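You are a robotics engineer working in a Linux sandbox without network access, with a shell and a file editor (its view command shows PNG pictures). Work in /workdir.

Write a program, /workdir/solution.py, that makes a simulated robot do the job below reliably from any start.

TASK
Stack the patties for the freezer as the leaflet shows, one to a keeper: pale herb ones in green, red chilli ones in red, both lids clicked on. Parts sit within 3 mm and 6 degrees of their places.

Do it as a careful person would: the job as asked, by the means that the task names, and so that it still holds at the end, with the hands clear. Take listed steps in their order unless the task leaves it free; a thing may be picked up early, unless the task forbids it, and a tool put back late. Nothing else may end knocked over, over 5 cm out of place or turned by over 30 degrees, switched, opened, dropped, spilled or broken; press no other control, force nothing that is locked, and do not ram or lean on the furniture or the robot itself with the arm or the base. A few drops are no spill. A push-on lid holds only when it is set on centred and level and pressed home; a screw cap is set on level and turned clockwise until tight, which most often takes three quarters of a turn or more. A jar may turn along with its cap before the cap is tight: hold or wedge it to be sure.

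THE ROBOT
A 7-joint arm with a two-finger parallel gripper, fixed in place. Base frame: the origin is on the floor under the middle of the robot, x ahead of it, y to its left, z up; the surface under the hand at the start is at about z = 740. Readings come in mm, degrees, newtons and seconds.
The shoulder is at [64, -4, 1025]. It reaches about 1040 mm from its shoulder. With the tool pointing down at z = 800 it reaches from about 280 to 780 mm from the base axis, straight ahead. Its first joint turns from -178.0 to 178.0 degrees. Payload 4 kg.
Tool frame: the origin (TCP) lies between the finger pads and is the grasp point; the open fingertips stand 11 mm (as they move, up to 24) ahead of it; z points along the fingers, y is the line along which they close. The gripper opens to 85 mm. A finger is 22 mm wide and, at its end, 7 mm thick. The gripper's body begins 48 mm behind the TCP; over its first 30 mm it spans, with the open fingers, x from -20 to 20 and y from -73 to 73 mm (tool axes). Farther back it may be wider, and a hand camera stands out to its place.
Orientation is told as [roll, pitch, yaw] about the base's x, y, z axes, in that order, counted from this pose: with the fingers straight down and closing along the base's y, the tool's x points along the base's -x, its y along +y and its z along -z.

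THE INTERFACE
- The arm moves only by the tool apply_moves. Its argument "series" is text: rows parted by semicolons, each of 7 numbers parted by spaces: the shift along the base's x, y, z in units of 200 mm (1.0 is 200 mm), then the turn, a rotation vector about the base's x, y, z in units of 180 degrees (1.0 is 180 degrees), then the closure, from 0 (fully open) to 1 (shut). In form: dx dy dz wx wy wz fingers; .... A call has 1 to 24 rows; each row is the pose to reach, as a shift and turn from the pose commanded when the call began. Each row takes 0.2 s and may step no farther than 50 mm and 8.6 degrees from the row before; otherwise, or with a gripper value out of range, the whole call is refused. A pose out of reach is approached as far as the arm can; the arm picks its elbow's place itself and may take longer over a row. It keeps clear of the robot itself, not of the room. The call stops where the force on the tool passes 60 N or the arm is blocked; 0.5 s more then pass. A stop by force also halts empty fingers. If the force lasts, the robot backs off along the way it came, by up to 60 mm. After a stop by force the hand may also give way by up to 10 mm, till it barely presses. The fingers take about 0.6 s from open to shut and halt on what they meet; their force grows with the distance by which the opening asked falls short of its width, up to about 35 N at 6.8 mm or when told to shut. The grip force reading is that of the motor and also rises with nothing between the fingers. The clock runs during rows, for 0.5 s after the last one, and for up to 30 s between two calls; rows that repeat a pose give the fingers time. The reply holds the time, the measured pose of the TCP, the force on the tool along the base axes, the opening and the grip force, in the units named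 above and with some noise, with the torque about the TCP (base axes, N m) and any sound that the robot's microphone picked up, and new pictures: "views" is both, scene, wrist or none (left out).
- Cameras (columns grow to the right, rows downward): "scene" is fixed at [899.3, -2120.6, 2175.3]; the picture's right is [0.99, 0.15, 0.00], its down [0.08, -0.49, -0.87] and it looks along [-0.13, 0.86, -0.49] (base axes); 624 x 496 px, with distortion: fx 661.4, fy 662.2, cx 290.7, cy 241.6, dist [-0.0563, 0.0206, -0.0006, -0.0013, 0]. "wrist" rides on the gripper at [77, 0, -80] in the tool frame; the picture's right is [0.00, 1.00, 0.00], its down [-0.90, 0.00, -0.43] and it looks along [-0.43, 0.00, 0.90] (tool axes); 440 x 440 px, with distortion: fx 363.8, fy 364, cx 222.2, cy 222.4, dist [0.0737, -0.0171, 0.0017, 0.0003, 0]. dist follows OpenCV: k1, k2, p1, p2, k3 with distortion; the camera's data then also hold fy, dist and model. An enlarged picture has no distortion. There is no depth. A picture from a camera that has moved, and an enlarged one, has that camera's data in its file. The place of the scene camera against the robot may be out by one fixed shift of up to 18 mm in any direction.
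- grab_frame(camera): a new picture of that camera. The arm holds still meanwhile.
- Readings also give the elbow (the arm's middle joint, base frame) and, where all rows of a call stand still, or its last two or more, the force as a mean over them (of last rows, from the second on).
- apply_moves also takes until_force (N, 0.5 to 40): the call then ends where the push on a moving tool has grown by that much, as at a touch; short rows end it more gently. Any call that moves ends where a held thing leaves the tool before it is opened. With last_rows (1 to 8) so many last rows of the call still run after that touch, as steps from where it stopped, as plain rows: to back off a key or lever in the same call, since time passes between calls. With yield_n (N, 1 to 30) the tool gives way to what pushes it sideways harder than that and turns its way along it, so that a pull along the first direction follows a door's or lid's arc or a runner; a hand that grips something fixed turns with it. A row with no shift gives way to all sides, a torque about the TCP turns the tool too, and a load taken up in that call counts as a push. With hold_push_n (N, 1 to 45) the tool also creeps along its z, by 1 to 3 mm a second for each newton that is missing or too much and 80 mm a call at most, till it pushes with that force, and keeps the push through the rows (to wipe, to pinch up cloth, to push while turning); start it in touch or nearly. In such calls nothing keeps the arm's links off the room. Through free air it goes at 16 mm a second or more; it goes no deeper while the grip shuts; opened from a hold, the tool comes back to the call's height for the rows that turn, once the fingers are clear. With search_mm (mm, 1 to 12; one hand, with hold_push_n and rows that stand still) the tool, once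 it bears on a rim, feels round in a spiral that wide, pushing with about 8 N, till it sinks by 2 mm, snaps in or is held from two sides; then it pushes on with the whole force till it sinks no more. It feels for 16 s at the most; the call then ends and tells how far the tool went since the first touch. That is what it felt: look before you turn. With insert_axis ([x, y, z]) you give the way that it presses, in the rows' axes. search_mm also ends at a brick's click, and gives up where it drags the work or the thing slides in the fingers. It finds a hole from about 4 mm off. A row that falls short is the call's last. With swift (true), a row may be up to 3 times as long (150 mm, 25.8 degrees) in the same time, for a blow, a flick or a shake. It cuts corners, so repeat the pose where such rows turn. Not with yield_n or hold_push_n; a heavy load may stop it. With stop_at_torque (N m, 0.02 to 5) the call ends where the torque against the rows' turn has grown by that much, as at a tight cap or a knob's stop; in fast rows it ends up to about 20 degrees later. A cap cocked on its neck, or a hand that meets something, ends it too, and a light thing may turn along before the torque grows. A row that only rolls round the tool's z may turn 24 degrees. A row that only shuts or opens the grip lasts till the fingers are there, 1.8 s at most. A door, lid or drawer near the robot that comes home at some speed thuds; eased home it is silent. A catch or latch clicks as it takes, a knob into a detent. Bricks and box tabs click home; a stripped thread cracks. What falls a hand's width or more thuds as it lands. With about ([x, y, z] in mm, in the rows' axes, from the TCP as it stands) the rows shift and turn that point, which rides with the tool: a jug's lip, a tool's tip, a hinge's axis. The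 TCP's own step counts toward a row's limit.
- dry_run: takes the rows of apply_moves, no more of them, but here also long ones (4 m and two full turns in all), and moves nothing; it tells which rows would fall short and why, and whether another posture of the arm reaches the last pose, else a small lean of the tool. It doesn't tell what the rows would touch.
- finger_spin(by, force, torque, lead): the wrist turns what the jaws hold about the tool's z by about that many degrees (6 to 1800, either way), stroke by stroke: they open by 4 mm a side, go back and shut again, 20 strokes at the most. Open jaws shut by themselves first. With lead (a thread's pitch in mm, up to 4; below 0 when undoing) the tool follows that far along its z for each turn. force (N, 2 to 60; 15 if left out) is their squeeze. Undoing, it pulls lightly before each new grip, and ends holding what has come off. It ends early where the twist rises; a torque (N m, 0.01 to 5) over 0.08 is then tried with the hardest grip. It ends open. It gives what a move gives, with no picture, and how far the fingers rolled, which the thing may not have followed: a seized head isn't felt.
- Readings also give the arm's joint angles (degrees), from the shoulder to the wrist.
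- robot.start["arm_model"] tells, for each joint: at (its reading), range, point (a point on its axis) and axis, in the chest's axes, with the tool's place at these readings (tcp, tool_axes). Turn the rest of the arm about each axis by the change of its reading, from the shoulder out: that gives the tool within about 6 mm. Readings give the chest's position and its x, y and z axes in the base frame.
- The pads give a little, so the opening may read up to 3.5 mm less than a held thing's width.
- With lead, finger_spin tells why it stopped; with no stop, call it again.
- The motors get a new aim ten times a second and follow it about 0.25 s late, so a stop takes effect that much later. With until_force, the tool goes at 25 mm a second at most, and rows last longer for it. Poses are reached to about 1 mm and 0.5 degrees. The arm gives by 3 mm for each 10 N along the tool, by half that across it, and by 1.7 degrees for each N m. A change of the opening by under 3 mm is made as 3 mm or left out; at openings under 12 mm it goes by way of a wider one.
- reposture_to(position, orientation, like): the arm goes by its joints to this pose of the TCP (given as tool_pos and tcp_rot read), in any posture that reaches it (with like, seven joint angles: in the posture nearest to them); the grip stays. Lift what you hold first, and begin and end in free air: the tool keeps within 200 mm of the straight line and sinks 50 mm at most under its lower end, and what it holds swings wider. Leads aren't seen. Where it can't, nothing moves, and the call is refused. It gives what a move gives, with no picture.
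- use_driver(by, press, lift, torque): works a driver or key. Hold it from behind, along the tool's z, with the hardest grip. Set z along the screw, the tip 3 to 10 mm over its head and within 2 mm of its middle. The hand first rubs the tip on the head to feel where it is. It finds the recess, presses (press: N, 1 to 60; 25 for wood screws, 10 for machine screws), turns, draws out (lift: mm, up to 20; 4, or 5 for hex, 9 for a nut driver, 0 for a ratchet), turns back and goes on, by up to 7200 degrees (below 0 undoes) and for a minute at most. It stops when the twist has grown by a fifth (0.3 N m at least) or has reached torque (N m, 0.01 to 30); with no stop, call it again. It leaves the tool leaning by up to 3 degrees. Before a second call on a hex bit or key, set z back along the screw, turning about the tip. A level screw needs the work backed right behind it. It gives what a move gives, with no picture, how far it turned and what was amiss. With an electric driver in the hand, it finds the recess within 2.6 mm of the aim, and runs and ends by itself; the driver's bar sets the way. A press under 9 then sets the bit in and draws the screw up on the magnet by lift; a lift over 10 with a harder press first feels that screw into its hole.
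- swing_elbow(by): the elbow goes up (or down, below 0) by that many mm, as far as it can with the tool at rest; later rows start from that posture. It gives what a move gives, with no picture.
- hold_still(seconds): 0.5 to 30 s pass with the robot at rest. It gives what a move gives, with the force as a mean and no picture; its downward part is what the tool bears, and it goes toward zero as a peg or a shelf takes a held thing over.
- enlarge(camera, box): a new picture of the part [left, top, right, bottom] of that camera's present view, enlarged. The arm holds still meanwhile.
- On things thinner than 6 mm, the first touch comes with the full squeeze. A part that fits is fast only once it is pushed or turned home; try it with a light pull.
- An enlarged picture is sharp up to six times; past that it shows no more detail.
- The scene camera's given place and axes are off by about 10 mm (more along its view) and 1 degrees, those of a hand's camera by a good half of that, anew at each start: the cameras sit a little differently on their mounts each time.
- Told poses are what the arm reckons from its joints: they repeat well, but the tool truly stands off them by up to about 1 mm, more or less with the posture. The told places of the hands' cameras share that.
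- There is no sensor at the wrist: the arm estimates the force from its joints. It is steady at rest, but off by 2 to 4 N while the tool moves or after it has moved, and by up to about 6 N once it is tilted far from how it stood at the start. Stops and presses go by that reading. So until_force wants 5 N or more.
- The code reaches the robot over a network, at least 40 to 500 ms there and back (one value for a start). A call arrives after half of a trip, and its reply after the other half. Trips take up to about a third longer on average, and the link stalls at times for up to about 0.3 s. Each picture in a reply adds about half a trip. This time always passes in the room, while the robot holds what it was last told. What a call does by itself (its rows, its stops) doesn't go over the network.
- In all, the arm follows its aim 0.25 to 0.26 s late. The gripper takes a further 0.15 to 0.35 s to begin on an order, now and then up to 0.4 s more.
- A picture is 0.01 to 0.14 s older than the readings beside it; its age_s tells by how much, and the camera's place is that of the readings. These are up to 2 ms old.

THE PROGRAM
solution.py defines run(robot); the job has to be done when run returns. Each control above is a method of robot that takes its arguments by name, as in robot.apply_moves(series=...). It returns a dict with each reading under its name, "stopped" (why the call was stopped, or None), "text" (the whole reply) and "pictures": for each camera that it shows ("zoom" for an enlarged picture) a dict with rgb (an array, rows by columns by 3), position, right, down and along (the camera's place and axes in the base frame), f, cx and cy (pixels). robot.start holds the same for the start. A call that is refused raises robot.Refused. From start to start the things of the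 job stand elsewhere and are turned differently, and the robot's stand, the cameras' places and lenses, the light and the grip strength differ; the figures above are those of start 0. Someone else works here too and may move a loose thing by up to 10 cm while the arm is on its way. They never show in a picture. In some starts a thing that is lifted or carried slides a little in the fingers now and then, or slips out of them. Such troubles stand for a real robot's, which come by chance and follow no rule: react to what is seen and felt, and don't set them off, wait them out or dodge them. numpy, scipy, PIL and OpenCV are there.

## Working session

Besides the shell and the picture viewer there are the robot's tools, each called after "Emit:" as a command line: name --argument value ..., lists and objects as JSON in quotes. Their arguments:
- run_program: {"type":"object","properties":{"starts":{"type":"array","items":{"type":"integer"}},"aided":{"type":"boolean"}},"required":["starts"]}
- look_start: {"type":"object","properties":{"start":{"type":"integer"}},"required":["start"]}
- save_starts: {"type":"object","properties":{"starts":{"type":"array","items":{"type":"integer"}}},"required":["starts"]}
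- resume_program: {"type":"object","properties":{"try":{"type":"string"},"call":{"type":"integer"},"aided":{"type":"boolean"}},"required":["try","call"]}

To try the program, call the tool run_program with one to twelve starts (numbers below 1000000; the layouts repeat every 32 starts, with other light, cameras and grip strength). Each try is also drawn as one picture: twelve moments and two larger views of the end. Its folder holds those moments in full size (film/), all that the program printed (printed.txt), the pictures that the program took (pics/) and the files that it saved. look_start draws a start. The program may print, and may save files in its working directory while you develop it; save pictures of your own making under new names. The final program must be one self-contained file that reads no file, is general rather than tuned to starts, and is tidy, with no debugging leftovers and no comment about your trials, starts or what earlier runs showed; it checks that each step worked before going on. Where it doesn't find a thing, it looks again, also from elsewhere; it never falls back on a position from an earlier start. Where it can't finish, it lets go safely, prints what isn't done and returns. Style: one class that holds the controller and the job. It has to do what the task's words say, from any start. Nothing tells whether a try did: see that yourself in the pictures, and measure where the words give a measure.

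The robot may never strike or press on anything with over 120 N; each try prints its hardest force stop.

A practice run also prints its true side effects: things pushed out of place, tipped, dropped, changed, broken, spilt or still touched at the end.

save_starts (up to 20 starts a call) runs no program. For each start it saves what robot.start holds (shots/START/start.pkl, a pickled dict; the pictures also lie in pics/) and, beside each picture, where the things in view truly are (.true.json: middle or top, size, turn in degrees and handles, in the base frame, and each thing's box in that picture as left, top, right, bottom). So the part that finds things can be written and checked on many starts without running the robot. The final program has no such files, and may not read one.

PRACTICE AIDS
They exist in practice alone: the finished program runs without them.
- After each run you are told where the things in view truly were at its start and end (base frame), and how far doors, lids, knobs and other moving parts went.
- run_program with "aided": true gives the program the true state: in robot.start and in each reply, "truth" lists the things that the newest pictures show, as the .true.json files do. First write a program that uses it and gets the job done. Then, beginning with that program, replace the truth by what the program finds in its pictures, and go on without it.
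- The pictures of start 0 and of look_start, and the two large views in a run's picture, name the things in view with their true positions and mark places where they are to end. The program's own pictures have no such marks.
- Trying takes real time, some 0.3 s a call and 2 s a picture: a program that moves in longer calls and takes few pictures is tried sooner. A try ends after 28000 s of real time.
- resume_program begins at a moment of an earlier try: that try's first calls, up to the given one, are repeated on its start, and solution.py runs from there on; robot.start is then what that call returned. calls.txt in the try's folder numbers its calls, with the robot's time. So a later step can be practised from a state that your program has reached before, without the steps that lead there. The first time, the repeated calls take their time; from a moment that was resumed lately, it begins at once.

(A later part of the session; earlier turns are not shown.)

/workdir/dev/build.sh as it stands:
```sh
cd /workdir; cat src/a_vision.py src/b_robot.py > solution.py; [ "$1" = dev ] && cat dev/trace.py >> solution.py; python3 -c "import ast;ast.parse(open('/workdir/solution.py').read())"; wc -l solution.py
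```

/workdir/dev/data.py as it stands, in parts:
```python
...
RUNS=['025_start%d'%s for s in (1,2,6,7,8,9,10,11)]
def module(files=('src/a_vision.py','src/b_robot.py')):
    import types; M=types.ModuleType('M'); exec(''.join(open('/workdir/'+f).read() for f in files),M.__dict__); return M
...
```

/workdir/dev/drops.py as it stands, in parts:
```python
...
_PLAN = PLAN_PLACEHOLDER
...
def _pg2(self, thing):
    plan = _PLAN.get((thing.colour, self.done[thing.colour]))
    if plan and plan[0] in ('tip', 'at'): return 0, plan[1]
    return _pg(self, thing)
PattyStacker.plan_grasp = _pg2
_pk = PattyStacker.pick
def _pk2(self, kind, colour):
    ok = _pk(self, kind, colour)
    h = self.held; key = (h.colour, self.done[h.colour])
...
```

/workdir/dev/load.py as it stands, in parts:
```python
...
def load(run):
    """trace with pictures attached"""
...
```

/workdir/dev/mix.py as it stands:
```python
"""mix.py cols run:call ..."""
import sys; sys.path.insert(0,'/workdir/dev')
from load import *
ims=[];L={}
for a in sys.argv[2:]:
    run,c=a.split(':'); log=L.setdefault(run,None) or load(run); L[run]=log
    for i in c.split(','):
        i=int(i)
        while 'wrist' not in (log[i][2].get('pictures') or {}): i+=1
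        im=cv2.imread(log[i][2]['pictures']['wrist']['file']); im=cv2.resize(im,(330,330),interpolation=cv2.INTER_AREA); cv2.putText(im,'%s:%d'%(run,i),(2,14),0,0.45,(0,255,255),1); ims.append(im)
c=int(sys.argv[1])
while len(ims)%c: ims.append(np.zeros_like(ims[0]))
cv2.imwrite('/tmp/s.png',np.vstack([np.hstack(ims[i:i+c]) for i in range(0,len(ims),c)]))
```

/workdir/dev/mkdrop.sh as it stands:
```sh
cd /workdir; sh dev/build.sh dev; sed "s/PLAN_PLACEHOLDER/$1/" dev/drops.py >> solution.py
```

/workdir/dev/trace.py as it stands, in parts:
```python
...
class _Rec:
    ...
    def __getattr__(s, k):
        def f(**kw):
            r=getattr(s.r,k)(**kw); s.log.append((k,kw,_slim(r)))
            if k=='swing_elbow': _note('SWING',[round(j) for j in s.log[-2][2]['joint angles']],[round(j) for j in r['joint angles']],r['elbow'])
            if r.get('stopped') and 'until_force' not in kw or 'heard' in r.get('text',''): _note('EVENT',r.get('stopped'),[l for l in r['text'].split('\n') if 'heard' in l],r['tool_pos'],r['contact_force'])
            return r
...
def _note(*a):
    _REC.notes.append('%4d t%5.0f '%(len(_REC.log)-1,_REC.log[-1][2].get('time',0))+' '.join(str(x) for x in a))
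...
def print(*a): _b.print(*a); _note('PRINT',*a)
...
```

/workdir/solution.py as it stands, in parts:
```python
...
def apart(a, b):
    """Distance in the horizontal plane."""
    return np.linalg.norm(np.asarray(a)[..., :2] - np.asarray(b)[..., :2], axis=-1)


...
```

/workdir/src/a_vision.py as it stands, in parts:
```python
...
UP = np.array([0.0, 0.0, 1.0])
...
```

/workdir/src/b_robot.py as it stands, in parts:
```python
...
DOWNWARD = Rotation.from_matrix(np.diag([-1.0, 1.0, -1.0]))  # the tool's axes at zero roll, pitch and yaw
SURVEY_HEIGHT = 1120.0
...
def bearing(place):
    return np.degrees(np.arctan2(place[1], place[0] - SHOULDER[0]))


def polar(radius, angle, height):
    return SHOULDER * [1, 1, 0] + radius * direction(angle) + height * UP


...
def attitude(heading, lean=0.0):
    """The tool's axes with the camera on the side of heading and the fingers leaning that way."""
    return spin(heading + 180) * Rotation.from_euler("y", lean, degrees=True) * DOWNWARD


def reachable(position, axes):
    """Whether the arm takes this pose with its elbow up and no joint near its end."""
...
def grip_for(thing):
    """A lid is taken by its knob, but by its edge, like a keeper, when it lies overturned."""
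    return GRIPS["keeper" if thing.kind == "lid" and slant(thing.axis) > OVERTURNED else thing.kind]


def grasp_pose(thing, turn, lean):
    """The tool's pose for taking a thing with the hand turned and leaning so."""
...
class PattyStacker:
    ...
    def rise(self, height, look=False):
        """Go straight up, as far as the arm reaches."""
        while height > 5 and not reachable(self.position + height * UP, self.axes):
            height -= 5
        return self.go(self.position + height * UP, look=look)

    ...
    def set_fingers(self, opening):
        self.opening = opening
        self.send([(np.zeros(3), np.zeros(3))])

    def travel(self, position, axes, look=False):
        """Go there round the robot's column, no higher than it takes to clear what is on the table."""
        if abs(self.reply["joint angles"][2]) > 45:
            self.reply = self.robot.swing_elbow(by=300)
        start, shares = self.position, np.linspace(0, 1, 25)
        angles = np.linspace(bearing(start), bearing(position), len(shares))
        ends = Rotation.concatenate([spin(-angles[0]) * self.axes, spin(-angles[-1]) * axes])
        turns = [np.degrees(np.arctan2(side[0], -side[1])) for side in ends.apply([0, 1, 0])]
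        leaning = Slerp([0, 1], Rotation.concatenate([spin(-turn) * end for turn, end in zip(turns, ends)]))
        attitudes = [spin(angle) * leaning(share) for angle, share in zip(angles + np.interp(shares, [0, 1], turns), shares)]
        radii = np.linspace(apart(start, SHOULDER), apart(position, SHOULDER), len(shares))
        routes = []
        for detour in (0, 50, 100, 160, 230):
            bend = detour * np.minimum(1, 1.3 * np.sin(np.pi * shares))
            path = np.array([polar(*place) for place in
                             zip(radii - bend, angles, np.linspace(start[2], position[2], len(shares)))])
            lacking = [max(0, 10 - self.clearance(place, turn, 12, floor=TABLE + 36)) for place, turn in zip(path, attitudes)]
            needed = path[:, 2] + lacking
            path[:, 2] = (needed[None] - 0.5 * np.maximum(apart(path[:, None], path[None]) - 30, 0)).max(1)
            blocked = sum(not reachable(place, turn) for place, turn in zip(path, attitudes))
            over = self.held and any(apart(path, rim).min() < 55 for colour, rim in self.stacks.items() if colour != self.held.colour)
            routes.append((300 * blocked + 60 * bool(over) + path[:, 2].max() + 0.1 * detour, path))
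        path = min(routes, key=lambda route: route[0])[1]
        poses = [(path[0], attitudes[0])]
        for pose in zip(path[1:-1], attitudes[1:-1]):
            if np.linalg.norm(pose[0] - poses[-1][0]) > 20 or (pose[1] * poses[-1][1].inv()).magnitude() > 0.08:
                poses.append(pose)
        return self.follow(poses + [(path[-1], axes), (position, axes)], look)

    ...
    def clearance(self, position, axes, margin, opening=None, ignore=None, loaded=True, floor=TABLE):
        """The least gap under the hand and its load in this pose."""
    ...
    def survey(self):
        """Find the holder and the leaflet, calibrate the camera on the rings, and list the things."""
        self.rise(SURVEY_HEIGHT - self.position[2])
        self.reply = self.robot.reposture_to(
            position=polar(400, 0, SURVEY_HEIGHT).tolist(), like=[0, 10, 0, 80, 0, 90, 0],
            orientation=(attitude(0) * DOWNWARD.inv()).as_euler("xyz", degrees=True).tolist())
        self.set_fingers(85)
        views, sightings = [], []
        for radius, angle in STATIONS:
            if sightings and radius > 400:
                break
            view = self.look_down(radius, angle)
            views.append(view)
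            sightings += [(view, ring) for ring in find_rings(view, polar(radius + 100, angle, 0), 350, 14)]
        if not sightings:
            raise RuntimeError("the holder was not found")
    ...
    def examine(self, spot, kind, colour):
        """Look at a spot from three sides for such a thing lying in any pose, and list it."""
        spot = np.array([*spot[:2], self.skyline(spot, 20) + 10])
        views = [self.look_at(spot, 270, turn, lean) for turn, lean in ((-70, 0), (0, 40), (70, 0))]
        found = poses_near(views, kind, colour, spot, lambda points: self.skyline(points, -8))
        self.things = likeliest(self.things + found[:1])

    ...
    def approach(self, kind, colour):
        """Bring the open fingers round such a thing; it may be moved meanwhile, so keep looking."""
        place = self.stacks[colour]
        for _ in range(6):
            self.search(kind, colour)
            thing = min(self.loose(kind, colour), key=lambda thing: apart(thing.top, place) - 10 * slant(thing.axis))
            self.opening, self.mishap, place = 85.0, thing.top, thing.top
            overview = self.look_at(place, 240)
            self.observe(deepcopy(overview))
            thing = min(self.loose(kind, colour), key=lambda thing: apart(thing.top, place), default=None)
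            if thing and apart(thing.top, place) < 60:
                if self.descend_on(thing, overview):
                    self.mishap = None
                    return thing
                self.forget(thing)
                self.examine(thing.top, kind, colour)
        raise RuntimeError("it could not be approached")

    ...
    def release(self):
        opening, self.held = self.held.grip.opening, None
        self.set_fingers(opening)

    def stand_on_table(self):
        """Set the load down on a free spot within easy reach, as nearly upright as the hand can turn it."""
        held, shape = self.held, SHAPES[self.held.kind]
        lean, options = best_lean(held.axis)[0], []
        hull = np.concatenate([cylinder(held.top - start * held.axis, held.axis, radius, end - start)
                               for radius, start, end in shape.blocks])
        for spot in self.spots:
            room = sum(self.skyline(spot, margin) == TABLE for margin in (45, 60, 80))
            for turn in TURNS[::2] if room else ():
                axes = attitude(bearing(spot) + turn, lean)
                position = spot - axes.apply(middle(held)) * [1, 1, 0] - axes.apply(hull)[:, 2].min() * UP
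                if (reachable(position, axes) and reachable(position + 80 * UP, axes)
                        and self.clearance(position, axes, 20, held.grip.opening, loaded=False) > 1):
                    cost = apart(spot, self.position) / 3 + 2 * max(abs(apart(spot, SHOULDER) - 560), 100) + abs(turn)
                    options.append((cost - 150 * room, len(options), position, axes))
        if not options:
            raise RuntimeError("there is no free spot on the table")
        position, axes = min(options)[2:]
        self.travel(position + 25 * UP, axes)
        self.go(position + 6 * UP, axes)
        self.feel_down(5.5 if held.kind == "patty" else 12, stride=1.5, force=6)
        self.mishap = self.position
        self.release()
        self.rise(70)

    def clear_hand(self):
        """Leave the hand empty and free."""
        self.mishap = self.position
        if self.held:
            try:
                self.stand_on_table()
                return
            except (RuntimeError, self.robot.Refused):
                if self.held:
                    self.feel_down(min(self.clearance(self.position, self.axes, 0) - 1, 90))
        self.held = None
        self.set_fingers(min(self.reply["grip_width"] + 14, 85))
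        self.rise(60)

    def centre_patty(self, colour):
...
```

```bash
cd /workdir && for s in 36 38 42; do echo "=== $s"; cut -c1-210 runs/031_start$s/notes.txt | grep -v "check_held (<>) -> False\|plan_delivery\|calibrate\|survey" | head -62; done
```

```text
=== 36
  19 t   80 approach <green keeper [393.5, 256.8, 776.0] tilt0 m1.00 s1.00> err [-1.5, -0.2, 0.0] tilt 0/0
  22 t   85 pick (keeper,green) -> False 
  28 t  100 stand_on_table () -> None 
  29 t  102 DROPPED ('green', 0) ('tip', -30, 60) [('green keeper', [414.0, 315.0, 770.0], 90), ('green keeper', [315.0, 319.0, 758.0], 0)]
  29 t  102 PRINT green keeper: it slipped out of the fingers
  31 t  105 clear_hand () -> None 
  32 t  107 SWING [113, 45, 54, 138, -56, -24, -12] [92, 35, 23, 137, -71, -44, 6] [57.0, 245.0, 1367.1]
  33 t  110 in_place (<>,keeper,green) -> False 
  33 t  110 arrived (keeper,green) -> False 
  37 t  127 examine ([398.4, 311.2, 847.8],keeper,green) <green keeper [395.1, 313.5, 769.9] tilt90 m0.99 s1.00>err [-1.0, 0.7, -0.2] tilt 90/90
  37 t  127 search ('keeper', 'green') calls 4 <green keeper [395.1, 313.5, 769.9] tilt90 m0.99 s1.00> <green keeper [314.9, 320.2, 776.0] tilt0 m0.98 s1.00> <green keeper [215.8, 484.9, 776.0] tilt0 m0.96 s1.0
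  38 t  135 plan_grasp (<green keeper [395.1, 313.1, 769.9] tilt90 m0.99 s1.00>) -> (-40,54) 
  42 t  147 approach <green keeper [394.0, 313.7, 769.9] tilt90 m0.99 s1.00> err [-2.2, 0.9, -0.2] tilt 90/90
  45 t  151 pick (keeper,green) -> False 
  51 t  165 stand_on_table () -> None 
  52 t  168 pick RAISED RuntimeError('the arm fell short of its aim')
  52 t  168 PRINT green keeper: the arm fell short of its aim
  54 t  171 clear_hand () -> None 
  56 t  177 in_place (<>,keeper,green) -> False 
  56 t  177 arrived (keeper,green) -> False 
  57 t  180 search ('keeper', 'green') calls 1 <green keeper [418.6, 315.8, 776.0] tilt0 m1.00 s1.00> <green keeper [314.7, 320.1, 776.0] tilt0 m0.98 s1.00> <green keeper [215.8, 484.9, 776.0] tilt0 m0.96 s1.00
  58 t  183 plan_grasp (<green keeper [418.6, 315.9, 776.0] tilt0 m1.00 s1.00>) -> (0,0) 
  62 t  192 approach <green keeper [418.3, 315.6, 776.0] tilt0 m1.00 s1.00> err [-0.7, 0.6, 0.0] tilt 0/0
  65 t  197 pick (keeper,green) -> True 
  66 t  200 sight_rim (<>,green,50) -> 0.07 
  71 t  209 seat () -> None depth -6.0
  73 t  212 in_place (<>,keeper,green) -> True 
  73 t  212 add (keeper,green) -> None elbow [330.0, 120.0, 1324.1] joints [25, 45, -8, 77, 6, 59, -4]
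  78 t  226 approach <red keeper [613.6, 50.7, 776.0] tilt0 m1.00 s1.00> err [-1.4, 1.7, -0.0] tilt 0/0
  81 t  230 pick (keeper,red) -> False 
  87 t  243 stand_on_table () -> None 
  88 t  245 DROPPED ('red', 0) ('tip', 60, -30) [('red keeper', [421.0, 311.0, 770.0], 90)]
  88 t  245 PRINT red keeper: it slipped out of the fingers
  90 t  248 clear_hand () -> None 
  91 t  251 in_place (<>,keeper,red) -> False 
  91 t  251 arrived (keeper,red) -> False 
  95 t  269 examine ([430.7, 324.5, 854.3],keeper,red) <red keeper [434.0, 324.0, 770.5] tilt90 m0.95 s1.00>err [-0.7, 1.3, 0.3] tilt 90/90
  95 t  269 search ('keeper', 'red') calls 4 <red keeper [434.0, 324.0, 770.5] tilt90 m0.95 s1.00> <red keeper [674.2, -13.0, 776.0] tilt0 m0.99 s1.00> <red keeper [792.2, -119.0, 776.0] tilt0 m0.98 s1.00>
  96 t  277 plan_grasp (<red keeper [433.8, 324.1, 770.5] tilt90 m0.95 s1.00>) -> (0,-30) 
 100 t  287 approach <red keeper [433.9, 323.5, 770.5] tilt90 m0.95 s1.00> err [-0.8, 0.8, 0.3] tilt 90/90
 103 t  291 pick (keeper,red) -> False 
 109 t  305 stand_on_table () -> None 
 110 t  308 SWING [68, 73, 62, 92, 2, 41, -98] [46, 58, 18, 91, 55, 58, -138] [313.9, 251.1, 1248.0]
 112 t  313 search ('keeper', 'red') calls 3 <red keeper [614.1, 49.5, 776.0] tilt0 m1.00 s1.00> <red keeper [674.1, -13.0, 776.0] tilt0 m0.99 s1.00> <red keeper [792.2, -119.0, 776.0] tilt0 m0.98 s1.00>
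 113 t  317 plan_grasp (<red keeper [614.1, 49.9, 776.0] tilt0 m1.00 s1.00>) -> (0,0) 
 117 t  326 approach <red keeper [614.0, 49.5, 776.0] tilt0 m1.00 s1.00> err [-1.0, 0.5, -0.0] tilt 0/0
 120 t  330 pick (keeper,red) -> True 
 121 t  334 sight_rim (<>,red,50) -> 0.16 
 126 t  343 seat () -> None depth -5.7
 128 t  346 in_place (<>,keeper,red) -> True 
 128 t  346 add (keeper,red) -> None elbow [394.9, 51.0, 1275.0] joints [10, 54, -23, 61, 19, 69, -11]
 129 t  350 plan_grasp (<green patty [447.9, 409.9, 765.7] tilt0 m1.00 s1.00>) -> (0,0) 
 133 t  366 SWING [92, 27, 61, 139, 59, -30, -61] [68, 19, 27, 138, 31, -18, -32] [119.1, 129.9, 1420.9]
 134 t  371 examine ([447.9, 409.9, 765.7],patty,green) <green patty [466.3, 455.9, 763.9] tilt10 m1.00 s1.00>err [-0.9, 0.8, 0.5] tilt 10/0
 135 t  377 SWING [20, 58, -70, 67, 53, 87, 36] [38, 42, -18, 68, 13, 72, 60] [283.1, 168.9, 1339.9]
 136 t  382 plan_grasp (<green patty [466.0, 455.8, 763.9] tilt10 m1.00 s1.00>) -> (0,-6) 
 140 t  392 approach <green patty [466.1, 455.5, 763.9] tilt10 m1.00 s1.00> err [-1.1, 0.3, 0.5] tilt 10/0
 142 t  394 grip_softly () -> None asked 49.40 f1.7
 144 t  397 pick (patty,green) -> True 
 145 t  400 sight_rim (<>,green,50) -> 0.19 
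 152 t  412 in_place (<>,patty,green) -> True 
 152 t  412 add (patty,green) -> None elbow [323.9, 151.0, 1316.0] joints [31, 46, 3, 68, -2, 70, 2]
=== 38
  19 t   83 examine ([368.8, 313.7, 776.0],keeper,green) <green keeper [381.0, 383.9, 775.7] tilt0 m0.96 s1.00>err [1.1, 1.0, -0.3] tilt 0/0
  24 t  100 approach <green keeper [380.6, 383.4, 775.7] tilt0 m0.96 s1.00> err [0.7, 0.5, -0.3] tilt 0/0
  27 t  105 pick (keeper,green) -> False 
  33 t  118 stand_on_table () -> None 
  34 t  119 DROPPED ('green', 0) ('tip', -30, 60) [('green keeper', [493.0, 154.0, 770.0], 90)]
  34 t  119 PRINT green keeper: it slipped out of the fingers
  36 t  121 clear_hand () -> None 
  37 t  125 SWING [102, 56, 72, 140, -12, -14, -58] [71, 35, 21, 139, -71, -46, 4] [146.1, 229.2, 1367.3]
  38 t  129 in_place (<>,keeper,green) -> False 
  38 t  129 arrived (keeper,green) -> False 
  40 t  134 SWING [68, -1, 47, 112, 1, 48, 0] [68, -1, 47, 112, 1, 48, 0] [65.1, -7.2, 1446.1]
  42 t  140 SWING [54, 34, 53, 97, -29, 64, -41] [35, 27, 22, 97, -12, 59, -57] [220.8, 107.1, 1399.0]
  44 t  148 examine ([477.5, 165.5, 846.7],keeper,green) <green keeper [476.6, 159.0, 768.9] tilt90 m0.94 s1.00>err [1.1, 0.8, -1.1] tilt 90/90
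  44 t  148 search ('keeper', 'green') calls 6 <green keeper [476.6, 159.0, 768.9] tilt90 m0.94 s1.00> <green keeper [263.8, 490.7, 776.0] tilt0 m0.97 s1.00> <green keeper [284.6, 348.9, 776.0] tilt0 m0.90 s1.0
  45 t  156 plan_grasp (<green keeper [476.5, 158.9, 768.9] tilt90 m0.94 s1.00>) -> (-40,60) 
  49 t  167 approach <green keeper [476.3, 159.1, 768.9] tilt90 m0.94 s1.00> err [0.8, 0.9, -1.1] tilt 90/90
  52 t  171 check_held RAISED RuntimeError('it is no longer held properly')
  52 t  171 pick RAISED RuntimeError('it is no longer held properly')
  52 t  171 PRINT green keeper: it is no longer held properly
  53 t  174 SWING [95, 73, 55, 135, -29, -17, -62] [61, 56, 8, 134, -69, -56, -12] [231.0, 301.8, 1261.9]
  59 t  187 stand_on_table () -> None 
  59 t  187 clear_hand () -> None 
  60 t  189 SWING [-30, 61, -62, 91, -155, -58, 85] [-24, 53, -45, 92, -173, -55, 100] [359.9, -141.1, 1284.3]
  62 t  196 in_place (<>,keeper,green) -> False 
  62 t  196 arrived (keeper,green) -> False 
  63 t  199 SWING [2, 51, -62, 102, -109, -48, 124] [31, 34, -10, 103, -165, -24, 167] [263.8, 116.1, 1374.0]
  64 t  202 search ('keeper', 'green') calls 2 <green keeper [498.4, 158.9, 776.0] tilt0 m1.00 s1.00> <green keeper [263.8, 490.7, 776.0] tilt0 m0.97 s1.00> <green keeper [284.6, 348.9, 776.0] tilt0 m0.90 s1.00
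  65 t  205 SWING [-48, 22, -88, 107, -146, -56, 147] [-37, 8, -62, 107, -168, -49, 169] [99.1, -40.0, 1442.0]
  66 t  208 plan_grasp (<green keeper [498.5, 159.1, 776.0] tilt0 m1.00 s1.00>) -> (0,0) 
  67 t  210 SWING [-20, 21, -51, 122, -140, -29, 142] [-15, 18, -43, 122, -147, -27, 148] [184.0, -40.0, 1425.1]
  71 t  217 approach <green keeper [498.5, 159.2, 776.0] tilt0 m1.00 s1.00> err [0.5, 0.2, -0.0] tilt 0/0
  74 t  221 pick (keeper,green) -> True 
  75 t  224 sight_rim (<>,green,50) -> 0.41 
  76 t  226 check_held (<>) -> True w58.9 f16.7 err [0.5, -0.1, -0.3] tilt 0/0
  80 t  233 seat () -> None depth -5.8
  82 t  236 in_place (<>,keeper,green) -> True 
  82 t  236 add (keeper,green) -> None elbow [397.1, 102.1, 1255.0] joints [18, 57, -47, 65, -140, -72, 156]
  83 t  238 SWING [18, 57, -47, 65, -140, -72, 156] [29, 51, -19, 66, -164, -66, 170] [345.9, 152.8, 1291.9]
  88 t  250 approach <red keeper [732.9, 254.3, 776.0] tilt0 m1.00 s1.00> err [0.9, 0.3, -0.0] tilt 0/0
  91 t  254 pick (keeper,red) -> False 
  97 t  267 stand_on_table () -> None 
  98 t  268 DROPPED ('red', 0) ('tip', 60, -30) [('red keeper', [497.0, 164.0, 770.0], 90)]
  98 t  268 PRINT red keeper: it slipped out of the fingers
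 100 t  270 clear_hand () -> None 
 101 t  272 SWING [3, 61, -50, 53, -148, -108, 158] [13, 55, -18, 54, -169, -103, 172] [394.0, 71.9, 1270.0]
 102 t  275 in_place (<>,keeper,red) -> False 
 102 t  275 arrived (keeper,red) -> False 
 104 t  282 SWING [-43, 22, -83, 105, -146, -56, 149] [-23, 9, -49, 106, -170, -49, 171] [111.2, -30.0, 1441.1]
 107 t  291 SWING [-18, 22, -49, 119, -143, -30, 145] [-12, 19, -40, 120, -151, -28, 153] [190.0, -34.8, 1422.9]
 108 t  294 pick RAISED RuntimeError('the arm fell short of its aim')
 108 t  294 PRINT red keeper: the arm fell short of its aim
 110 t  296 clear_hand RAISED RuntimeError('the arm fell short of its aim')
 110 t  296 PRINT red keeper: the arm fell short of its aim
 112 t  298 clear_hand RAISED RuntimeError('the arm fell short of its aim')
 112 t  298 PRINT red keeper: the arm fell short of its aim
 114 t  300 clear_hand RAISED RuntimeError('the arm fell short of its aim')
 114 t  300 PRINT red keeper: the arm fell short of its aim
 116 t  301 clear_hand RAISED RuntimeError('the arm fell short of its aim')
 116 t  301 PRINT red keeper: the arm fell short of its aim
 118 t  303 clear_hand RAISED RuntimeError('the arm fell short of its aim')
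 118 t  303 PRINT red keeper: the arm fell short of its aim
 120 t  305 clear_hand RAISED RuntimeError('the arm fell short of its aim')
=== 42
  19 t   79 approach <green keeper [384.4, -11.8, 776.0] tilt0 m1.00 s1.00> err [-0.6, 0.2, -0.0] tilt 0/0
  22 t   83 pick (keeper,green) -> False 
  28 t   96 stand_on_table () -> None 
  29 t   98 DROPPED ('green', 0) ('tip', -30, 60) [('green keeper', [468.0, 18.0, 770.0], 90)]
  29 t   98 PRINT green keeper: it slipped out of the fingers
  31 t  100 clear_hand () -> None 
  32 t  105 SWING [95, 66, 80, 132, -18, 16, -67] [64, 37, 24, 131, 74, 48, -160] [177.0, 229.0, 1358.0]
  33 t  108 in_place (<>,keeper,green) -> False 
  33 t  108 arrived (keeper,green) -> False 
  35 t  117 SWING [89, 34, 126, 120, 136, -71, -125] [132, 12, 141, 119, 164, -51, -158] [10.9, 80.1, 1434.9]
  36 t  120 pick RAISED RuntimeError('the arm fell short of its aim')
  36 t  120 PRINT green keeper: the arm fell short of its aim
  38 t  122 clear_hand RAISED RuntimeError('the arm fell short of its aim')
  38 t  122 PRINT green keeper: the arm fell short of its aim
  40 t  124 clear_hand RAISED RuntimeError('the arm fell short of its aim')
  40 t  124 PRINT green keeper: the arm fell short of its aim
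  42 t  125 clear_hand RAISED RuntimeError('the arm fell short of its aim')
  42 t  125 PRINT green keeper: the arm fell short of its aim
  44 t  127 clear_hand RAISED RuntimeError('the arm fell short of its aim')
  44 t  127 PRINT green keeper: the arm fell short of its aim
  46 t  129 clear_hand RAISED RuntimeError('the arm fell short of its aim')
  46 t  129 PRINT green keeper: the arm fell short of its aim
  48 t  130 clear_hand RAISED RuntimeError('the arm fell short of its aim')
  48 t  130 PRINT green keeper: the arm fell short of its aim
  50 t  132 clear_hand RAISED RuntimeError('the arm fell short of its aim')
  50 t  132 PRINT green keeper: the arm fell short of its aim
  52 t  134 clear_hand RAISED RuntimeError('the arm fell short of its aim')
  52 t  134 PRINT green keeper: the arm fell short of its aim
  52 t  134 add RAISED RuntimeError('gave up on the green keeper')
  52 t  134 PRINT Stopped: gave up on the green keeper. Not stacked: green keeper, herb patty, green keeper, herb patty, green keeper, herb patty, green lid, red keeper, chilli patty, red keeper, chilli patty, 
  54 t  136 clear_hand RAISED RuntimeError('the arm fell short of its aim')
```

```bash
cd /workdir/dev && cat > short.py <<'E'
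import pickle,sys
for run in sys.argv[1:]:
    L=pickle.load(open('/workdir/runs/%s/trace.pkl'%run,'rb')); n=0
    for i,(k,kw,r) in enumerate(L):
        m=[l[:170] for l in r.get('text','').split('\n') if 'out of reach' in l] if i else []
        if m and n<4:
            n+=1
            p=L[i-1][2]; print(run,i,'from',p['tool_pos'],p['tcp_rot'],[round(j) for j in p['joint angles']]); print('   to',r['tool_pos'],r['tcp_rot'],[round(j) for j in r['joint angles']],r['elbow'],m)
E
python3 short.py 031_start36 031_start38 031_start42
```

```text
031_start36 32 from [398.4, 312.0, 908.5] [-0.2, 59.8, -173.1] [113, 45, 54, 138, -56, -24, -12]
   to [398.5, 312.0, 908.3] [-0.2, 59.8, -173.1] [92, 35, 23, 137, -71, -44, 6] [57.0, 245.0, 1367.1] ['out of reach, approached as far as the arm can: row 1']
031_start36 52 from [423.0, 317.9, 844.7] [0.3, -29.8, -156.1] [53, 60, 39, 61, -32, 99, 7]
   to [422.4, 317.6, 1023.3] [0.2, -30.0, -156.0] [37, 49, 1, 43, -8, 118, -14] [316.1, 188.0, 1301.2] ['out of reach, approached as far as the arm can: row 5 (row 5: joint 6 at its end (1 is at the shoulder); short by 6.0 mm and 0.0 degrees)']
031_start36 110 from [610.8, 58.1, 835.3] [-0.1, 60.0, 117.1] [68, 73, 62, 92, 2, 41, -98]
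   to [610.8, 58.2, 835.5] [-0.2, 60.1, 117.1] [46, 58, 18, 91, 55, 58, -138] [313.9, 251.1, 1248.0] ['out of reach, approached as far as the arm can: row 1']
031_start36 133 from [376.8, 334.6, 900.0] [0.1, 39.9, -133.3] [92, 27, 61, 139, 59, -30, -61]
   to [377.3, 334.7, 899.7] [0.1, 40.0, -133.3] [68, 19, 27, 138, 31, -18, -32] [119.1, 129.9, 1420.9] ['out of reach, approached as far as the arm can: row 1']
031_start38 37 from [478.0, 165.9, 907.6] [-0.2, 60.0, 165.9] [102, 56, 72, 140, -12, -14, -58]
   to [477.6, 165.7, 907.1] [-0.1, 60.1, 166.0] [71, 35, 21, 139, -71, -46, 4] [146.1, 229.2, 1367.3] ['out of reach, approached as far as the arm can: row 1']
031_start38 40 from [432.1, 147.7, 1039.0] [-0.1, 20.1, -158.3] [68, -1, 47, 112, 1, 48, 0]
   to [432.1, 147.7, 1038.9] [-0.1, 20.1, -158.3] [68, -1, 47, 112, 1, 48, 0] [65.1, -7.2, 1446.1] ['out of reach, approached as far as the arm can: row 1']
031_start38 42 from [484.6, 155.8, 924.5] [0.0, 0.0, 131.7] [54, 34, 53, 97, -29, 64, -41]
   to [484.7, 155.7, 924.8] [0.0, 0.1, 131.7] [35, 27, 22, 97, -12, 59, -57] [220.8, 107.1, 1399.0] ['out of reach, approached as far as the arm can: row 1']
031_start38 53 from [482.1, 157.6, 798.8] [0.6, 60.3, 161.4] [95, 73, 55, 135, -29, -17, -62]
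   to [482.3, 158.0, 798.6] [0.4, 60.0, 161.4] [61, 56, 8, 134, -69, -56, -12] [231.0, 301.8, 1261.9] ['out of reach, approached as far as the arm can: row 1']
031_start42 32 from [456.7, 34.4, 905.8] [-0.2, 59.8, 131.7] [95, 66, 80, 132, -18, 16, -67]
   to [456.9, 34.6, 905.7] [-0.3, 59.9, 131.6] [64, 37, 24, 131, 74, 48, -160] [177.0, 229.0, 1358.0] ['out of reach, approached as far as the arm can: row 1']
031_start42 35 from [407.4, 30.4, 1039.1] [-0.1, 20.3, -175.1] [89, 34, 126, 120, 136, -71, -125]
   to [407.6, 30.5, 1039.1] [-0.1, 20.3, -175.1] [132, 12, 141, 119, 164, -51, -158] [10.9, 80.1, 1434.9] ['out of reach, approached as far as the arm can: row 1']
031_start42 36 from [407.6, 30.5, 1039.1] [-0.1, 20.3, -175.1] [132, 12, 141, 119, 164, -51, -158]
   to [456.6, 22.0, 1027.1] [0.0, 1.5, 120.2] [48, 66, 126, 96, 122, -118, -175] [330.0, 277.8, 1189.1] ['out of reach, approached as far as the arm can: row 13 (row 13: joint 6, 7 at its end (1 is at the shoulder); short by 5.0 mm and 6.0 degrees)']
031_start42 38 from [456.5, 22.2, 1027.4] [-0.1, 1.5, 120.2] [48, 66, 126, 96, 122, -118, -175]
   to [456.0, 21.0, 1036.6] [-0.1, 1.5, 120.8] [48, 65, 126, 95, 122, -118, -175] [328.0, 274.9, 1196.9] ['out of reach, approached as far as the arm can: row 1 (row 1: joint 6, 7 at its end (1 is at the shoulder); short by 21.0 mm and 0.0 degrees)']
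```

```bash
cd /workdir && python3 - <<'E'
b=open('src/b_robot.py').read()
def rep(s,x,y):
    assert s.count(x)==1,(s.count(x),x); return s.replace(x,y)
b=rep(b,'''        if abs(self.reply["joint angles"][2]) > 45:
            self.reply = self.robot.swing_elbow(by=300)
''','''        joints = self.reply["joint angles"]
        if not self.held and (abs(joints[2]) > 65 or abs(joints[4]) > 80):
            self.unwind(bearing(self.position))
''')
b=rep(b,'''    def travel(self''','''    def unwind(self, angle):
        """Take the empty hand up and in at this bearing, with the elbow up and the wrist untwisted."""
        with suppress(RuntimeError):
            self.rise(SURVEY_HEIGHT - self.position[2])
        self.reply = self.robot.reposture_to(
            position=polar(400, angle, SURVEY_HEIGHT).tolist(), like=[angle, 10, 0, 80, 0, 90, 0],
            orientation=(attitude(angle) * DOWNWARD.inv()).as_euler("xyz", degrees=True).tolist())

    def travel(self''')
b=rep(b,'''        self.rise(SURVEY_HEIGHT - self.position[2])
        self.reply = self.robot.reposture_to(
            position=polar(400, 0, SURVEY_HEIGHT).tolist(), like=[0, 10, 0, 80, 0, 90, 0],
            orientation=(attitude(0) * DOWNWARD.inv()).as_euler("xyz", degrees=True).tolist())
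        self.set_fingers(85)
''','''        self.unwind(0.0)
        self.set_fingers(85)
''')
b=rep(b,'((-70, 0), (0, 40), (70, 0))]','((-70, -10), (70, -10), (0, 25))]')
b=rep(b,'''        self.release()
        self.rise(70)
''','''        self.release()
        self.unwind(bearing(self.position))
''')
b=rep(b,'''        self.set_fingers(min(self.reply["grip_width"] + 14, 85))
        self.rise(60)
''','''        self.set_fingers(min(self.reply["grip_width"] + 14, 85))
        self.unwind(bearing(self.position))
''')
b=rep(b,'''        place = self.stacks[colour]
        for _ in range(6):
''','''        place, doubted = self.stacks[colour], []
        for _ in range(8):
''')
b=rep(b,'''                self.examine(thing.top, kind, colour)
        raise''','''                if any(apart(thing.top, other) < 20 for other in doubted):
                    self.examine(thing.top, kind, colour)
                doubted.append(thing.top)
        raise''')
open('src/b_robot.py','w').write(b)
t=open('dev/trace.py').read()
t=rep(t,"k=='swing_elbow': _note('SWING',","k=='reposture_to': _note('UNWIND',s.log[-2][2]['tool_pos'],")
open('dev/trace.py','w').write(t)
E
grep -n "^_PLAN" solution.py; cut -c1-210 runs/031_start36/notes.txt | grep -v "check_held (<>) -> False\|plan_delivery\|calibrate\|survey" | sed -n 62,70p;  OMP_NUM_THREADS=1 python3 - <<'E'
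import pickle
L=pickle.load(open('/workdir/runs/031_start36/trace.pkl','rb'))
for i in range(150,162):
    k,kw,r=L[i]
    print(i,k,r['tool_pos'],r['tcp_rot'],[round(j) for j in r['joint angles']],r['elbow'],[l[:170] for l in r.get('text','').split('\n') if 'out of reach' in l])
E
grep -n "like" runs/031_start36/calls.txt | head -2
```

```text
1278:_PLAN = {('green',0):('tip',-30,60),('red',0):('tip',60,-30),('red',1):('at',60,965,0),('green',2):('rim',36,90,22),('red',3):('rim',33,180,22),('red',4):('rim',34,180,15),('green',5):('rim',32,200,15),('green',6):('rim',34,180,15),('red',6):('tip',-30,68)}
 152 t  412 add (patty,green) -> None elbow [323.9, 151.0, 1316.0] joints [31, 46, 3, 68, -2, 70, 2]
 155 t  421 pick RAISED RuntimeError('the arm fell short of its aim')
 155 t  421 PRINT chilli patty: the arm fell short of its aim
 157 t  424 clear_hand RAISED RuntimeError('the arm fell short of its aim')
 157 t  424 PRINT chilli patty: the arm fell short of its aim
 159 t  427 clear_hand () -> None 
 160 t  430 in_place (<>,patty,red) -> False 
 160 t  430 arrived (patty,red) -> False 
 163 t  439 pick RAISED RuntimeError('the arm fell short of its aim')
150 apply_moves [554.1, 275.7, 811.2] [0.0, -4.4, -150.8] [31, 51, 3, 72, -3, 61, 2] [342.9, 162.0, 1291.0] []
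151 apply_moves [554.1, 275.6, 811.2] [0.0, -4.4, -150.8] [31, 51, 3, 72, -3, 61, 2] [342.9, 162.0, 1291.0] []
152 apply_moves [554.3, 275.8, 876.3] [0.0, -4.4, -150.8] [31, 46, 3, 68, -2, 70, 2] [323.9, 151.0, 1316.0] []
153 apply_moves [728.5, 208.3, 897.5] [0.3, 19.8, -162.4] [20, 47, 7, 67, -7, 47, 4] [349.0, 102.1, 1313.1] []
154 apply_moves [758.9, 217.7, 813.4] [-0.3, 60.0, -163.0] [13, 56, -7, 102, -3, -39, 8] [403.0, 71.0, 1258.1] []
155 apply_moves [759.6, 218.0, 789.5] [-0.3, 59.0, -162.8] [13, 59, -7, 101, -3, -39, 8] [412.9, 72.9, 1242.0] []
156 apply_moves [759.8, 217.9, 789.5] [-0.3, 58.5, -162.8] [13, 59, -7, 101, -3, -38, 8] [412.1, 73.0, 1243.0] []
157 apply_moves [759.1, 218.4, 842.9] [0.1, 60.0, -162.4] [13, 53, -7, 103, -4, -35, 8] [387.1, 68.0, 1280.9] []
158 apply_moves [759.2, 218.4, 842.9] [0.1, 60.0, -162.4] [13, 53, -7, 103, -4, -35, 8] [387.1, 68.0, 1280.9] []
159 apply_moves [759.0, 218.1, 902.9] [0.1, 60.0, -162.4] [13, 45, -6, 103, -5, -28, 8] [351.0, 61.9, 1322.0] []
160 apply_moves [594.6, 194.0, 886.7] [0.0, 20.2, -160.3] [24, 32, 6, 99, -7, 30, 6] [266.0, 87.1, 1381.0] []
161 apply_moves [726.9, 208.0, 897.3] [0.0, 19.7, -162.4] [21, 47, 7, 67, -8, 47, 5] [347.9, 102.9, 1312.9] []
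```

```bash
cd /workdir && OMP_NUM_THREADS=1 python3 - <<'E'
import pickle
L=pickle.load(open('/workdir/runs/031_start36/trace.pkl','rb'))
for i in range(154,159):
    k,kw,r=L[i]
    print(i,kw,r['tool_pos'],r['contact_force'],r['ft_torque'],r['grip_width'])
print(L[155][2]['text'][:900])
E
cd dev; python3 mix.py 3 031_start36:153,154,155 031_start38:49,51,52
```

```text
154 {'series': '0.000000 0.000000 0.000000 0.000000 -0.000000 0.000000 0.258824;0.019218 0.006116 0.000000 0.008568 -0.026570 -0.000053 0.258824;0.038435 0.012233 0.000000 0.017126 -0.053143 -0.000106 0.258824;0.057652 0.018352 0.000000 0.025673 -0.079719 -0.000158 0.258824;0.076868 0.024472 0.000000 0.034211 -0.106299 -0.000208 0.258824;0.096084 0.030593 0.000000 0.042738 -0.132882 -0.000257 0.258824;0.115299 0.036716 0.000000 0.051255 -0.159468 -0.000303 0.258824;0.134514 0.042840 0.000000 0.059762 -0.186057 -0.000346 0.258824;0.153729 0.048965 -0.005669 0.068259 -0.212650 -0.000386 0.258824;0.153729 0.048965 -0.211210 0.068259 -0.212650 -0.000386 0.258824;0.153729 0.048965 -0.416750 0.068259 -0.212650 -0.000386 0.258824;0.153729 0.048965 -0.416750 0.068259 -0.212650 -0.000386 0.258824;0.153729 0.048965 -0.416750 0.068259 -0.212650 -0.000386 0.258824', 'views': 'wrist'} [758.9, 217.7, 813.4] [-1.2, -1.3, -0.5] [0.11, -0.01, 0.26] 63.2
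155 {'series': '-0.000610 0.002221 -0.153750 -0.000796 -0.000246 0.000430 0.258824;-0.000610 0.002221 -0.153750 -0.000796 -0.000246 0.000430 0.258824;-0.000610 0.002221 -0.153750 -0.000796 -0.000246 0.000430 0.258824', 'views': 'wrist'} [759.6, 218.0, 789.5] [-1.4, -3.1, 8.9] [-0.18, 0.8, 0.29] 63.2
156 {'series': '0.000000 0.000000 0.000000 0.000000 0.000000 0.000000 0.091765'} [759.8, 217.9, 789.5] [0.3, -1.3, 0.9] [0.09, 0.13, 0.04] 77.2
157 {'series': '0.000000 0.000000 0.150000 0.000000 0.000000 0.000000 0.091765;0.000000 0.000000 0.300000 0.000000 0.000000 0.000000 0.091765;0.000000 0.000000 0.300000 0.000000 0.000000 0.000000 0.091765'} [759.1, 218.4, 842.9] [-1.1, -0.5, -1.7] [-0.04, -0.28, 0.02] 77.2
158 {'series': '0.000000 0.000000 0.000000 0.000000 0.000000 0.000000 0.000000'} [759.2, 218.4, 842.9] [-1.0, -0.6, -1.6] [-0.03, -0.28, 0.04] 85.2
time: 420.8
tool_pos: [759.6, 218.0, 789.5]
tcp_rot: [-0.3, 59.0, -162.8]
contact_force: [-1.4, -3.1, 8.9]
mean force: [-1.41, -3.51, 8.62]
ft_torque: [-0.18, 0.8, 0.29]
grip_width: 63.2
finger_force: 0.1
joint angles: [12.6, 59.1, -6.7, 101.0, -2.7, -38.9, 7.7]
elbow: [412.9, 72.9, 1242.0]
joints allow a turn about the tool's z of: [310.0, -310.0]
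chest position: [-0.2, -0.1, 1024.8]
chest axes: [[1.0, 0.0, 0.0002], [0.0, 1.0, 0.0001], [-0.0002, -0.0001, 1.0]]
```

View /tmp/s.png

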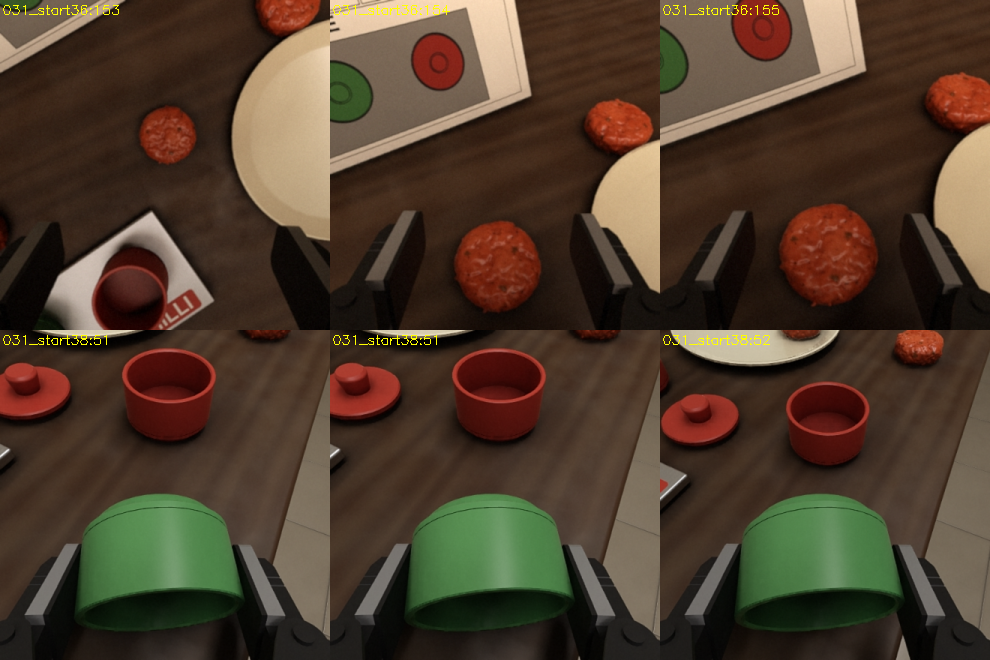

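```bash
cd /workdir && python3 - <<'E'
d=open('dev/drops.py').read()
d=d.replace("""    if plan and plan[0] in ('tip', 'at'): return 0, plan[1]
""","""    if plan and plan[0] in ('tip', 'at'):
        for turn in (0, 17, -17, 34, -34):
            pose = grasp_pose(thing, turn, plan[1])
            if reachable(*pose) and reachable(pose[0] + 55 * UP, pose[1]) and self.clearance(*pose, 4, grip_for(thing).opening, thing) > 0.8: return turn, plan[1]
        key = (thing.colour, self.done[thing.colour]); _PLAN.pop(key); _note('SKIPPED', key)
""")
open('dev/drops.py','w').write(d)
E
sh dev/mkdrop.sh "{('green',0):('tip',-30,60),('red',0):('tip',60,-30),('red',1):('at',54,955,0),('green',2):('rim',36,90,22),('red',3):('rim',33,180,22),('red',4):('rim',34,180,15),('green',5):('rim',32,200,15),('green',6):('rim',34,180,15),('red',6):('tip',-30,68)}"
```

```text
1282 solution.py
```

Emit:
run_program --starts '[36,38,42]' --aided true

```text
start 36: the program ran to its end; ended at 1306 s after 454 calls; force stops 0; side effects: none; picture: runs/032_start36/film.png
truly, at the start (base frame, mm): keeper holder middle [591.0, 236.0, 749.0], turned -37.0 degrees; green keeper middle [395.0, 257.0, 758.0], turned 134.0 degrees; herb patty middle [303.0, 534.0, 749.0], turned -57.0 degrees; green keeper middle [316.0, 320.0, 758.0], turned -107.0 degrees; herb patty middle [521.0, 500.0, 755.0], turned -82.0 degrees; green keeper middle [216.0, 484.0, 758.0], turned -65.0 degrees; herb patty middle [449.0, 410.0, 755.0], turned 46.0 degrees; red keeper middle [615.0, 49.0, 758.0], turned 135.0 degrees; chilli patty middle [775.0, 222.0, 749.0], turned 28.0 degrees; red keeper middle [675.0, -13.0, 758.0], turned -154.0 degrees; chilli patty middle [910.0, 162.0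, 749.0], turned -172.0 degrees; red keeper middle [793.0, -120.0, 758.0], turned 114.0 degrees; chilli patty middle [635.0, 357.0, 749.0], turned -111.0 degrees; green lid middle [465.0, 180.0, 752.0], turned -179.0 degrees; red lid middle [537.0, 95.0, 752.0], turned 26.0 degrees; patty plate middle [482.0, 458.0, 747.0], turned 137.0 degrees
truly, at the end (base frame, mm): keeper holder middle [591.0, 236.0, 749.0], turned -37.0 degrees; green keeper middle [551.0, 275.0, 770.0], turned 111.0 degrees; herb patty middle [303.0, 534.0, 749.0], turned -57.0 degrees; green keeper middle [551.0, 275.0, 800.0], turned 116.0 degrees; green keeper middle [552.0, 275.0, 830.0], turned -108.0 degrees; red keeper middle [640.0, 209.0, 770.0], turned 82.0 degrees; red keeper middle [641.0, 209.0, 800.0], turned -133.0 degrees; chilli patty middle [639.0, 209.0, 801.0], turned -143.0 degrees; red keeper middle [590.0, 195.0, 782.0], turned 115.0 degrees; green lid middle [465.0, 180.0, 752.0], turned -179.0 degrees
green keeper: it slipped out of the fingers
red keeper: it slipped out of the fingers
chilli patty: it slipped out of the fingers
green keeper: it slipped out of the fingers
chilli patty: it slipped out of the fingers
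red keeper: it slipped out of the fingers
Stopped: no red keeper was found. Not stacked: herb patty, green lid, red keeper, chilli patty, red lid.

start 38: the program ran to its end; ended at 1370 s after 519 calls; force stops 0; side effects: none; picture: runs/032_start38/film.png
truly, at the start (base frame, mm): keeper holder middle [566.0, 326.0, 749.0], turned -46.0 degrees; green keeper middle [368.0, 314.0, 758.0], turned 138.0 degrees; herb patty middle [269.0, 654.0, 749.0], turned -128.0 degrees; green keeper middle [284.0, 349.0, 758.0], turned -140.0 degrees; herb patty middle [467.0, 510.0, 754.0], turned -155.0 degrees; green keeper middle [263.0, 491.0, 758.0], turned -37.0 degrees; herb patty middle [618.0, 448.0, 749.0], turned 137.0 degrees; red keeper middle [732.0, 254.0, 758.0], turned 37.0 degrees; chilli patty middle [790.0, 80.0, 754.0], turned 135.0 degrees; red keeper middle [612.0, 108.0, 758.0], turned 69.0 degrees; chilli patty middle [875.0, 238.0, 749.0], turned 41.0 degrees; red keeper middle [804.0, -116.0, 758.0], turned 71.0 degrees; chilli patty middle [708.0, -28.0, 749.0], turned -138.0 degrees; green lid middle [459.0, 266.0, 752.0], turned -169.0 degrees; red lid middle [663.0, 201.0, 752.0], turned 123.0 degrees; patty plate middle [424.0, 535.0, 747.0], turned 135.0 degrees
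truly, at the end (base frame, mm): keeper holder middle [566.0, 326.0, 749.0], turned -46.0 degrees; green keeper middle [534.0, 370.0, 770.0], turned 54.0 degrees; herb patty middle [535.0, 371.0, 831.0], turned -27.0 degrees; green keeper middle [534.0, 371.0, 800.0], turned -51.0 degrees; green keeper middle [534.0, 370.0, 830.0], turned -66.0 degrees; red keeper middle [610.0, 292.0, 770.0], turned 2.0 degrees; red keeper middle [611.0, 292.0, 800.0], turned 85.0 degrees; chilli patty middle [969.0, 259.0, 749.0], turned 61.0 degrees; red keeper middle [611.0, 293.0, 830.0], turned 107.0 degrees; green lid middle [458.0, 265.0, 752.0], turned -170.0 degrees; red lid middle [663.0, 201.0, 752.0], turned 123.0 degrees
green keeper: it slipped out of the fingers
red keeper: it slipped out of the fingers
chilli patty: it slipped out of the fingers
green keeper: it slipped out of the fingers
chilli patty: it slipped out of the fingers
red keeper: it slipped out of the fingers
herb patty: it slipped out of the fingers
Stopped: no chilli patty was found. Not stacked: green lid, chilli patty, red lid.

start 42: the program ran to its end; ended at 2896 s after 955 calls; force stops 0; side effects: none; picture: runs/032_start42/film.png
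truly, at the start (base frame, mm): keeper holder middle [469.0, -176.0, 749.0], turned -88.0 degrees; green keeper middle [385.0, -12.0, 758.0], turned 84.0 degrees; herb patty middle [371.0, 251.0, 749.0], turned 3.0 degrees; green keeper middle [328.0, 78.0, 758.0], turned -57.0 degrees; herb patty middle [610.0, 139.0, 756.0], turned -52.0 degrees; green keeper middle [294.0, -21.0, 758.0], turned 0.0 degrees; herb patty middle [592.0, -19.0, 749.0], turned -72.0 degrees; red keeper middle [331.0, -297.0, 758.0], turned 16.0 degrees; chilli patty middle [615.0, -125.0, 749.0], turned -93.0 degrees; red keeper middle [365.0, -398.0, 758.0], turned 73.0 degrees; chilli patty middle [468.0, -578.0, 749.0], turned 21.0 degrees; red keeper middle [365.0, -511.0, 758.0], turned -37.0 degrees; chilli patty middle [485.0, -417.0, 754.0], turned -63.0 degrees; green lid middle [333.0, -99.0, 752.0], turned 86.0 degrees; red lid middle [320.0, -186.0, 752.0], turned -64.0 degrees; patty plate middle [553.0, 154.0, 747.0], turned 82.0 degrees
truly, at the end (base frame, mm): keeper holder middle [469.0, -176.0, 749.0], turned -88.0 degrees; green keeper middle [475.0, -121.0, 770.0], turned 66.0 degrees; herb patty middle [371.0, 251.0, 749.0], turned 3.0 degrees; green keeper middle [328.0, 78.0, 758.0], turned -57.0 degrees; herb patty middle [610.0, 139.0, 756.0], turned -52.0 degrees; green keeper middle [294.0, -21.0, 758.0], turned 0.0 degrees; herb patty middle [476.0, -120.0, 770.0], turned -90.0 degrees; red keeper middle [479.0, -231.0, 770.0], turned 35.0 degrees; chilli patty middle [615.0, -125.0, 749.0], turned -93.0 degrees; red keeper middle [365.0, -398.0, 758.0], turned 73.0 degrees; chilli patty middle [468.0, -578.0, 749.0], turned 21.0 degrees; red keeper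 middle [365.0, -511.0, 758.0], turned -37.0 degrees; chilli patty middle [485.0, -417.0, 754.0], turned -63.0 degrees; green lid middle [333.0, -99.0, 752.0], turned 86.0 degrees; red lid middle [320.0, -186.0, 752.0], turned -64.0 degrees
green keeper: it slipped out of the fingers
chilli patty: it could not be approached
chilli patty: it could not be approached
chilli patty: it could not be approached
chilli patty: it could not be approached
chilli patty: it could not be approached
chilli patty: it could not be approached
chilli patty: it could not be approached
chilli patty: it could not be approached
chilli patty: it could not be approached
chilli patty: it could not be approached
Stopped: gave up on the chilli patty. Not stacked: green keeper, herb patty, green keeper, herb patty, green lid, chilli patty, red keeper, chilli patty, red keeper, chilli patty, red lid.
```

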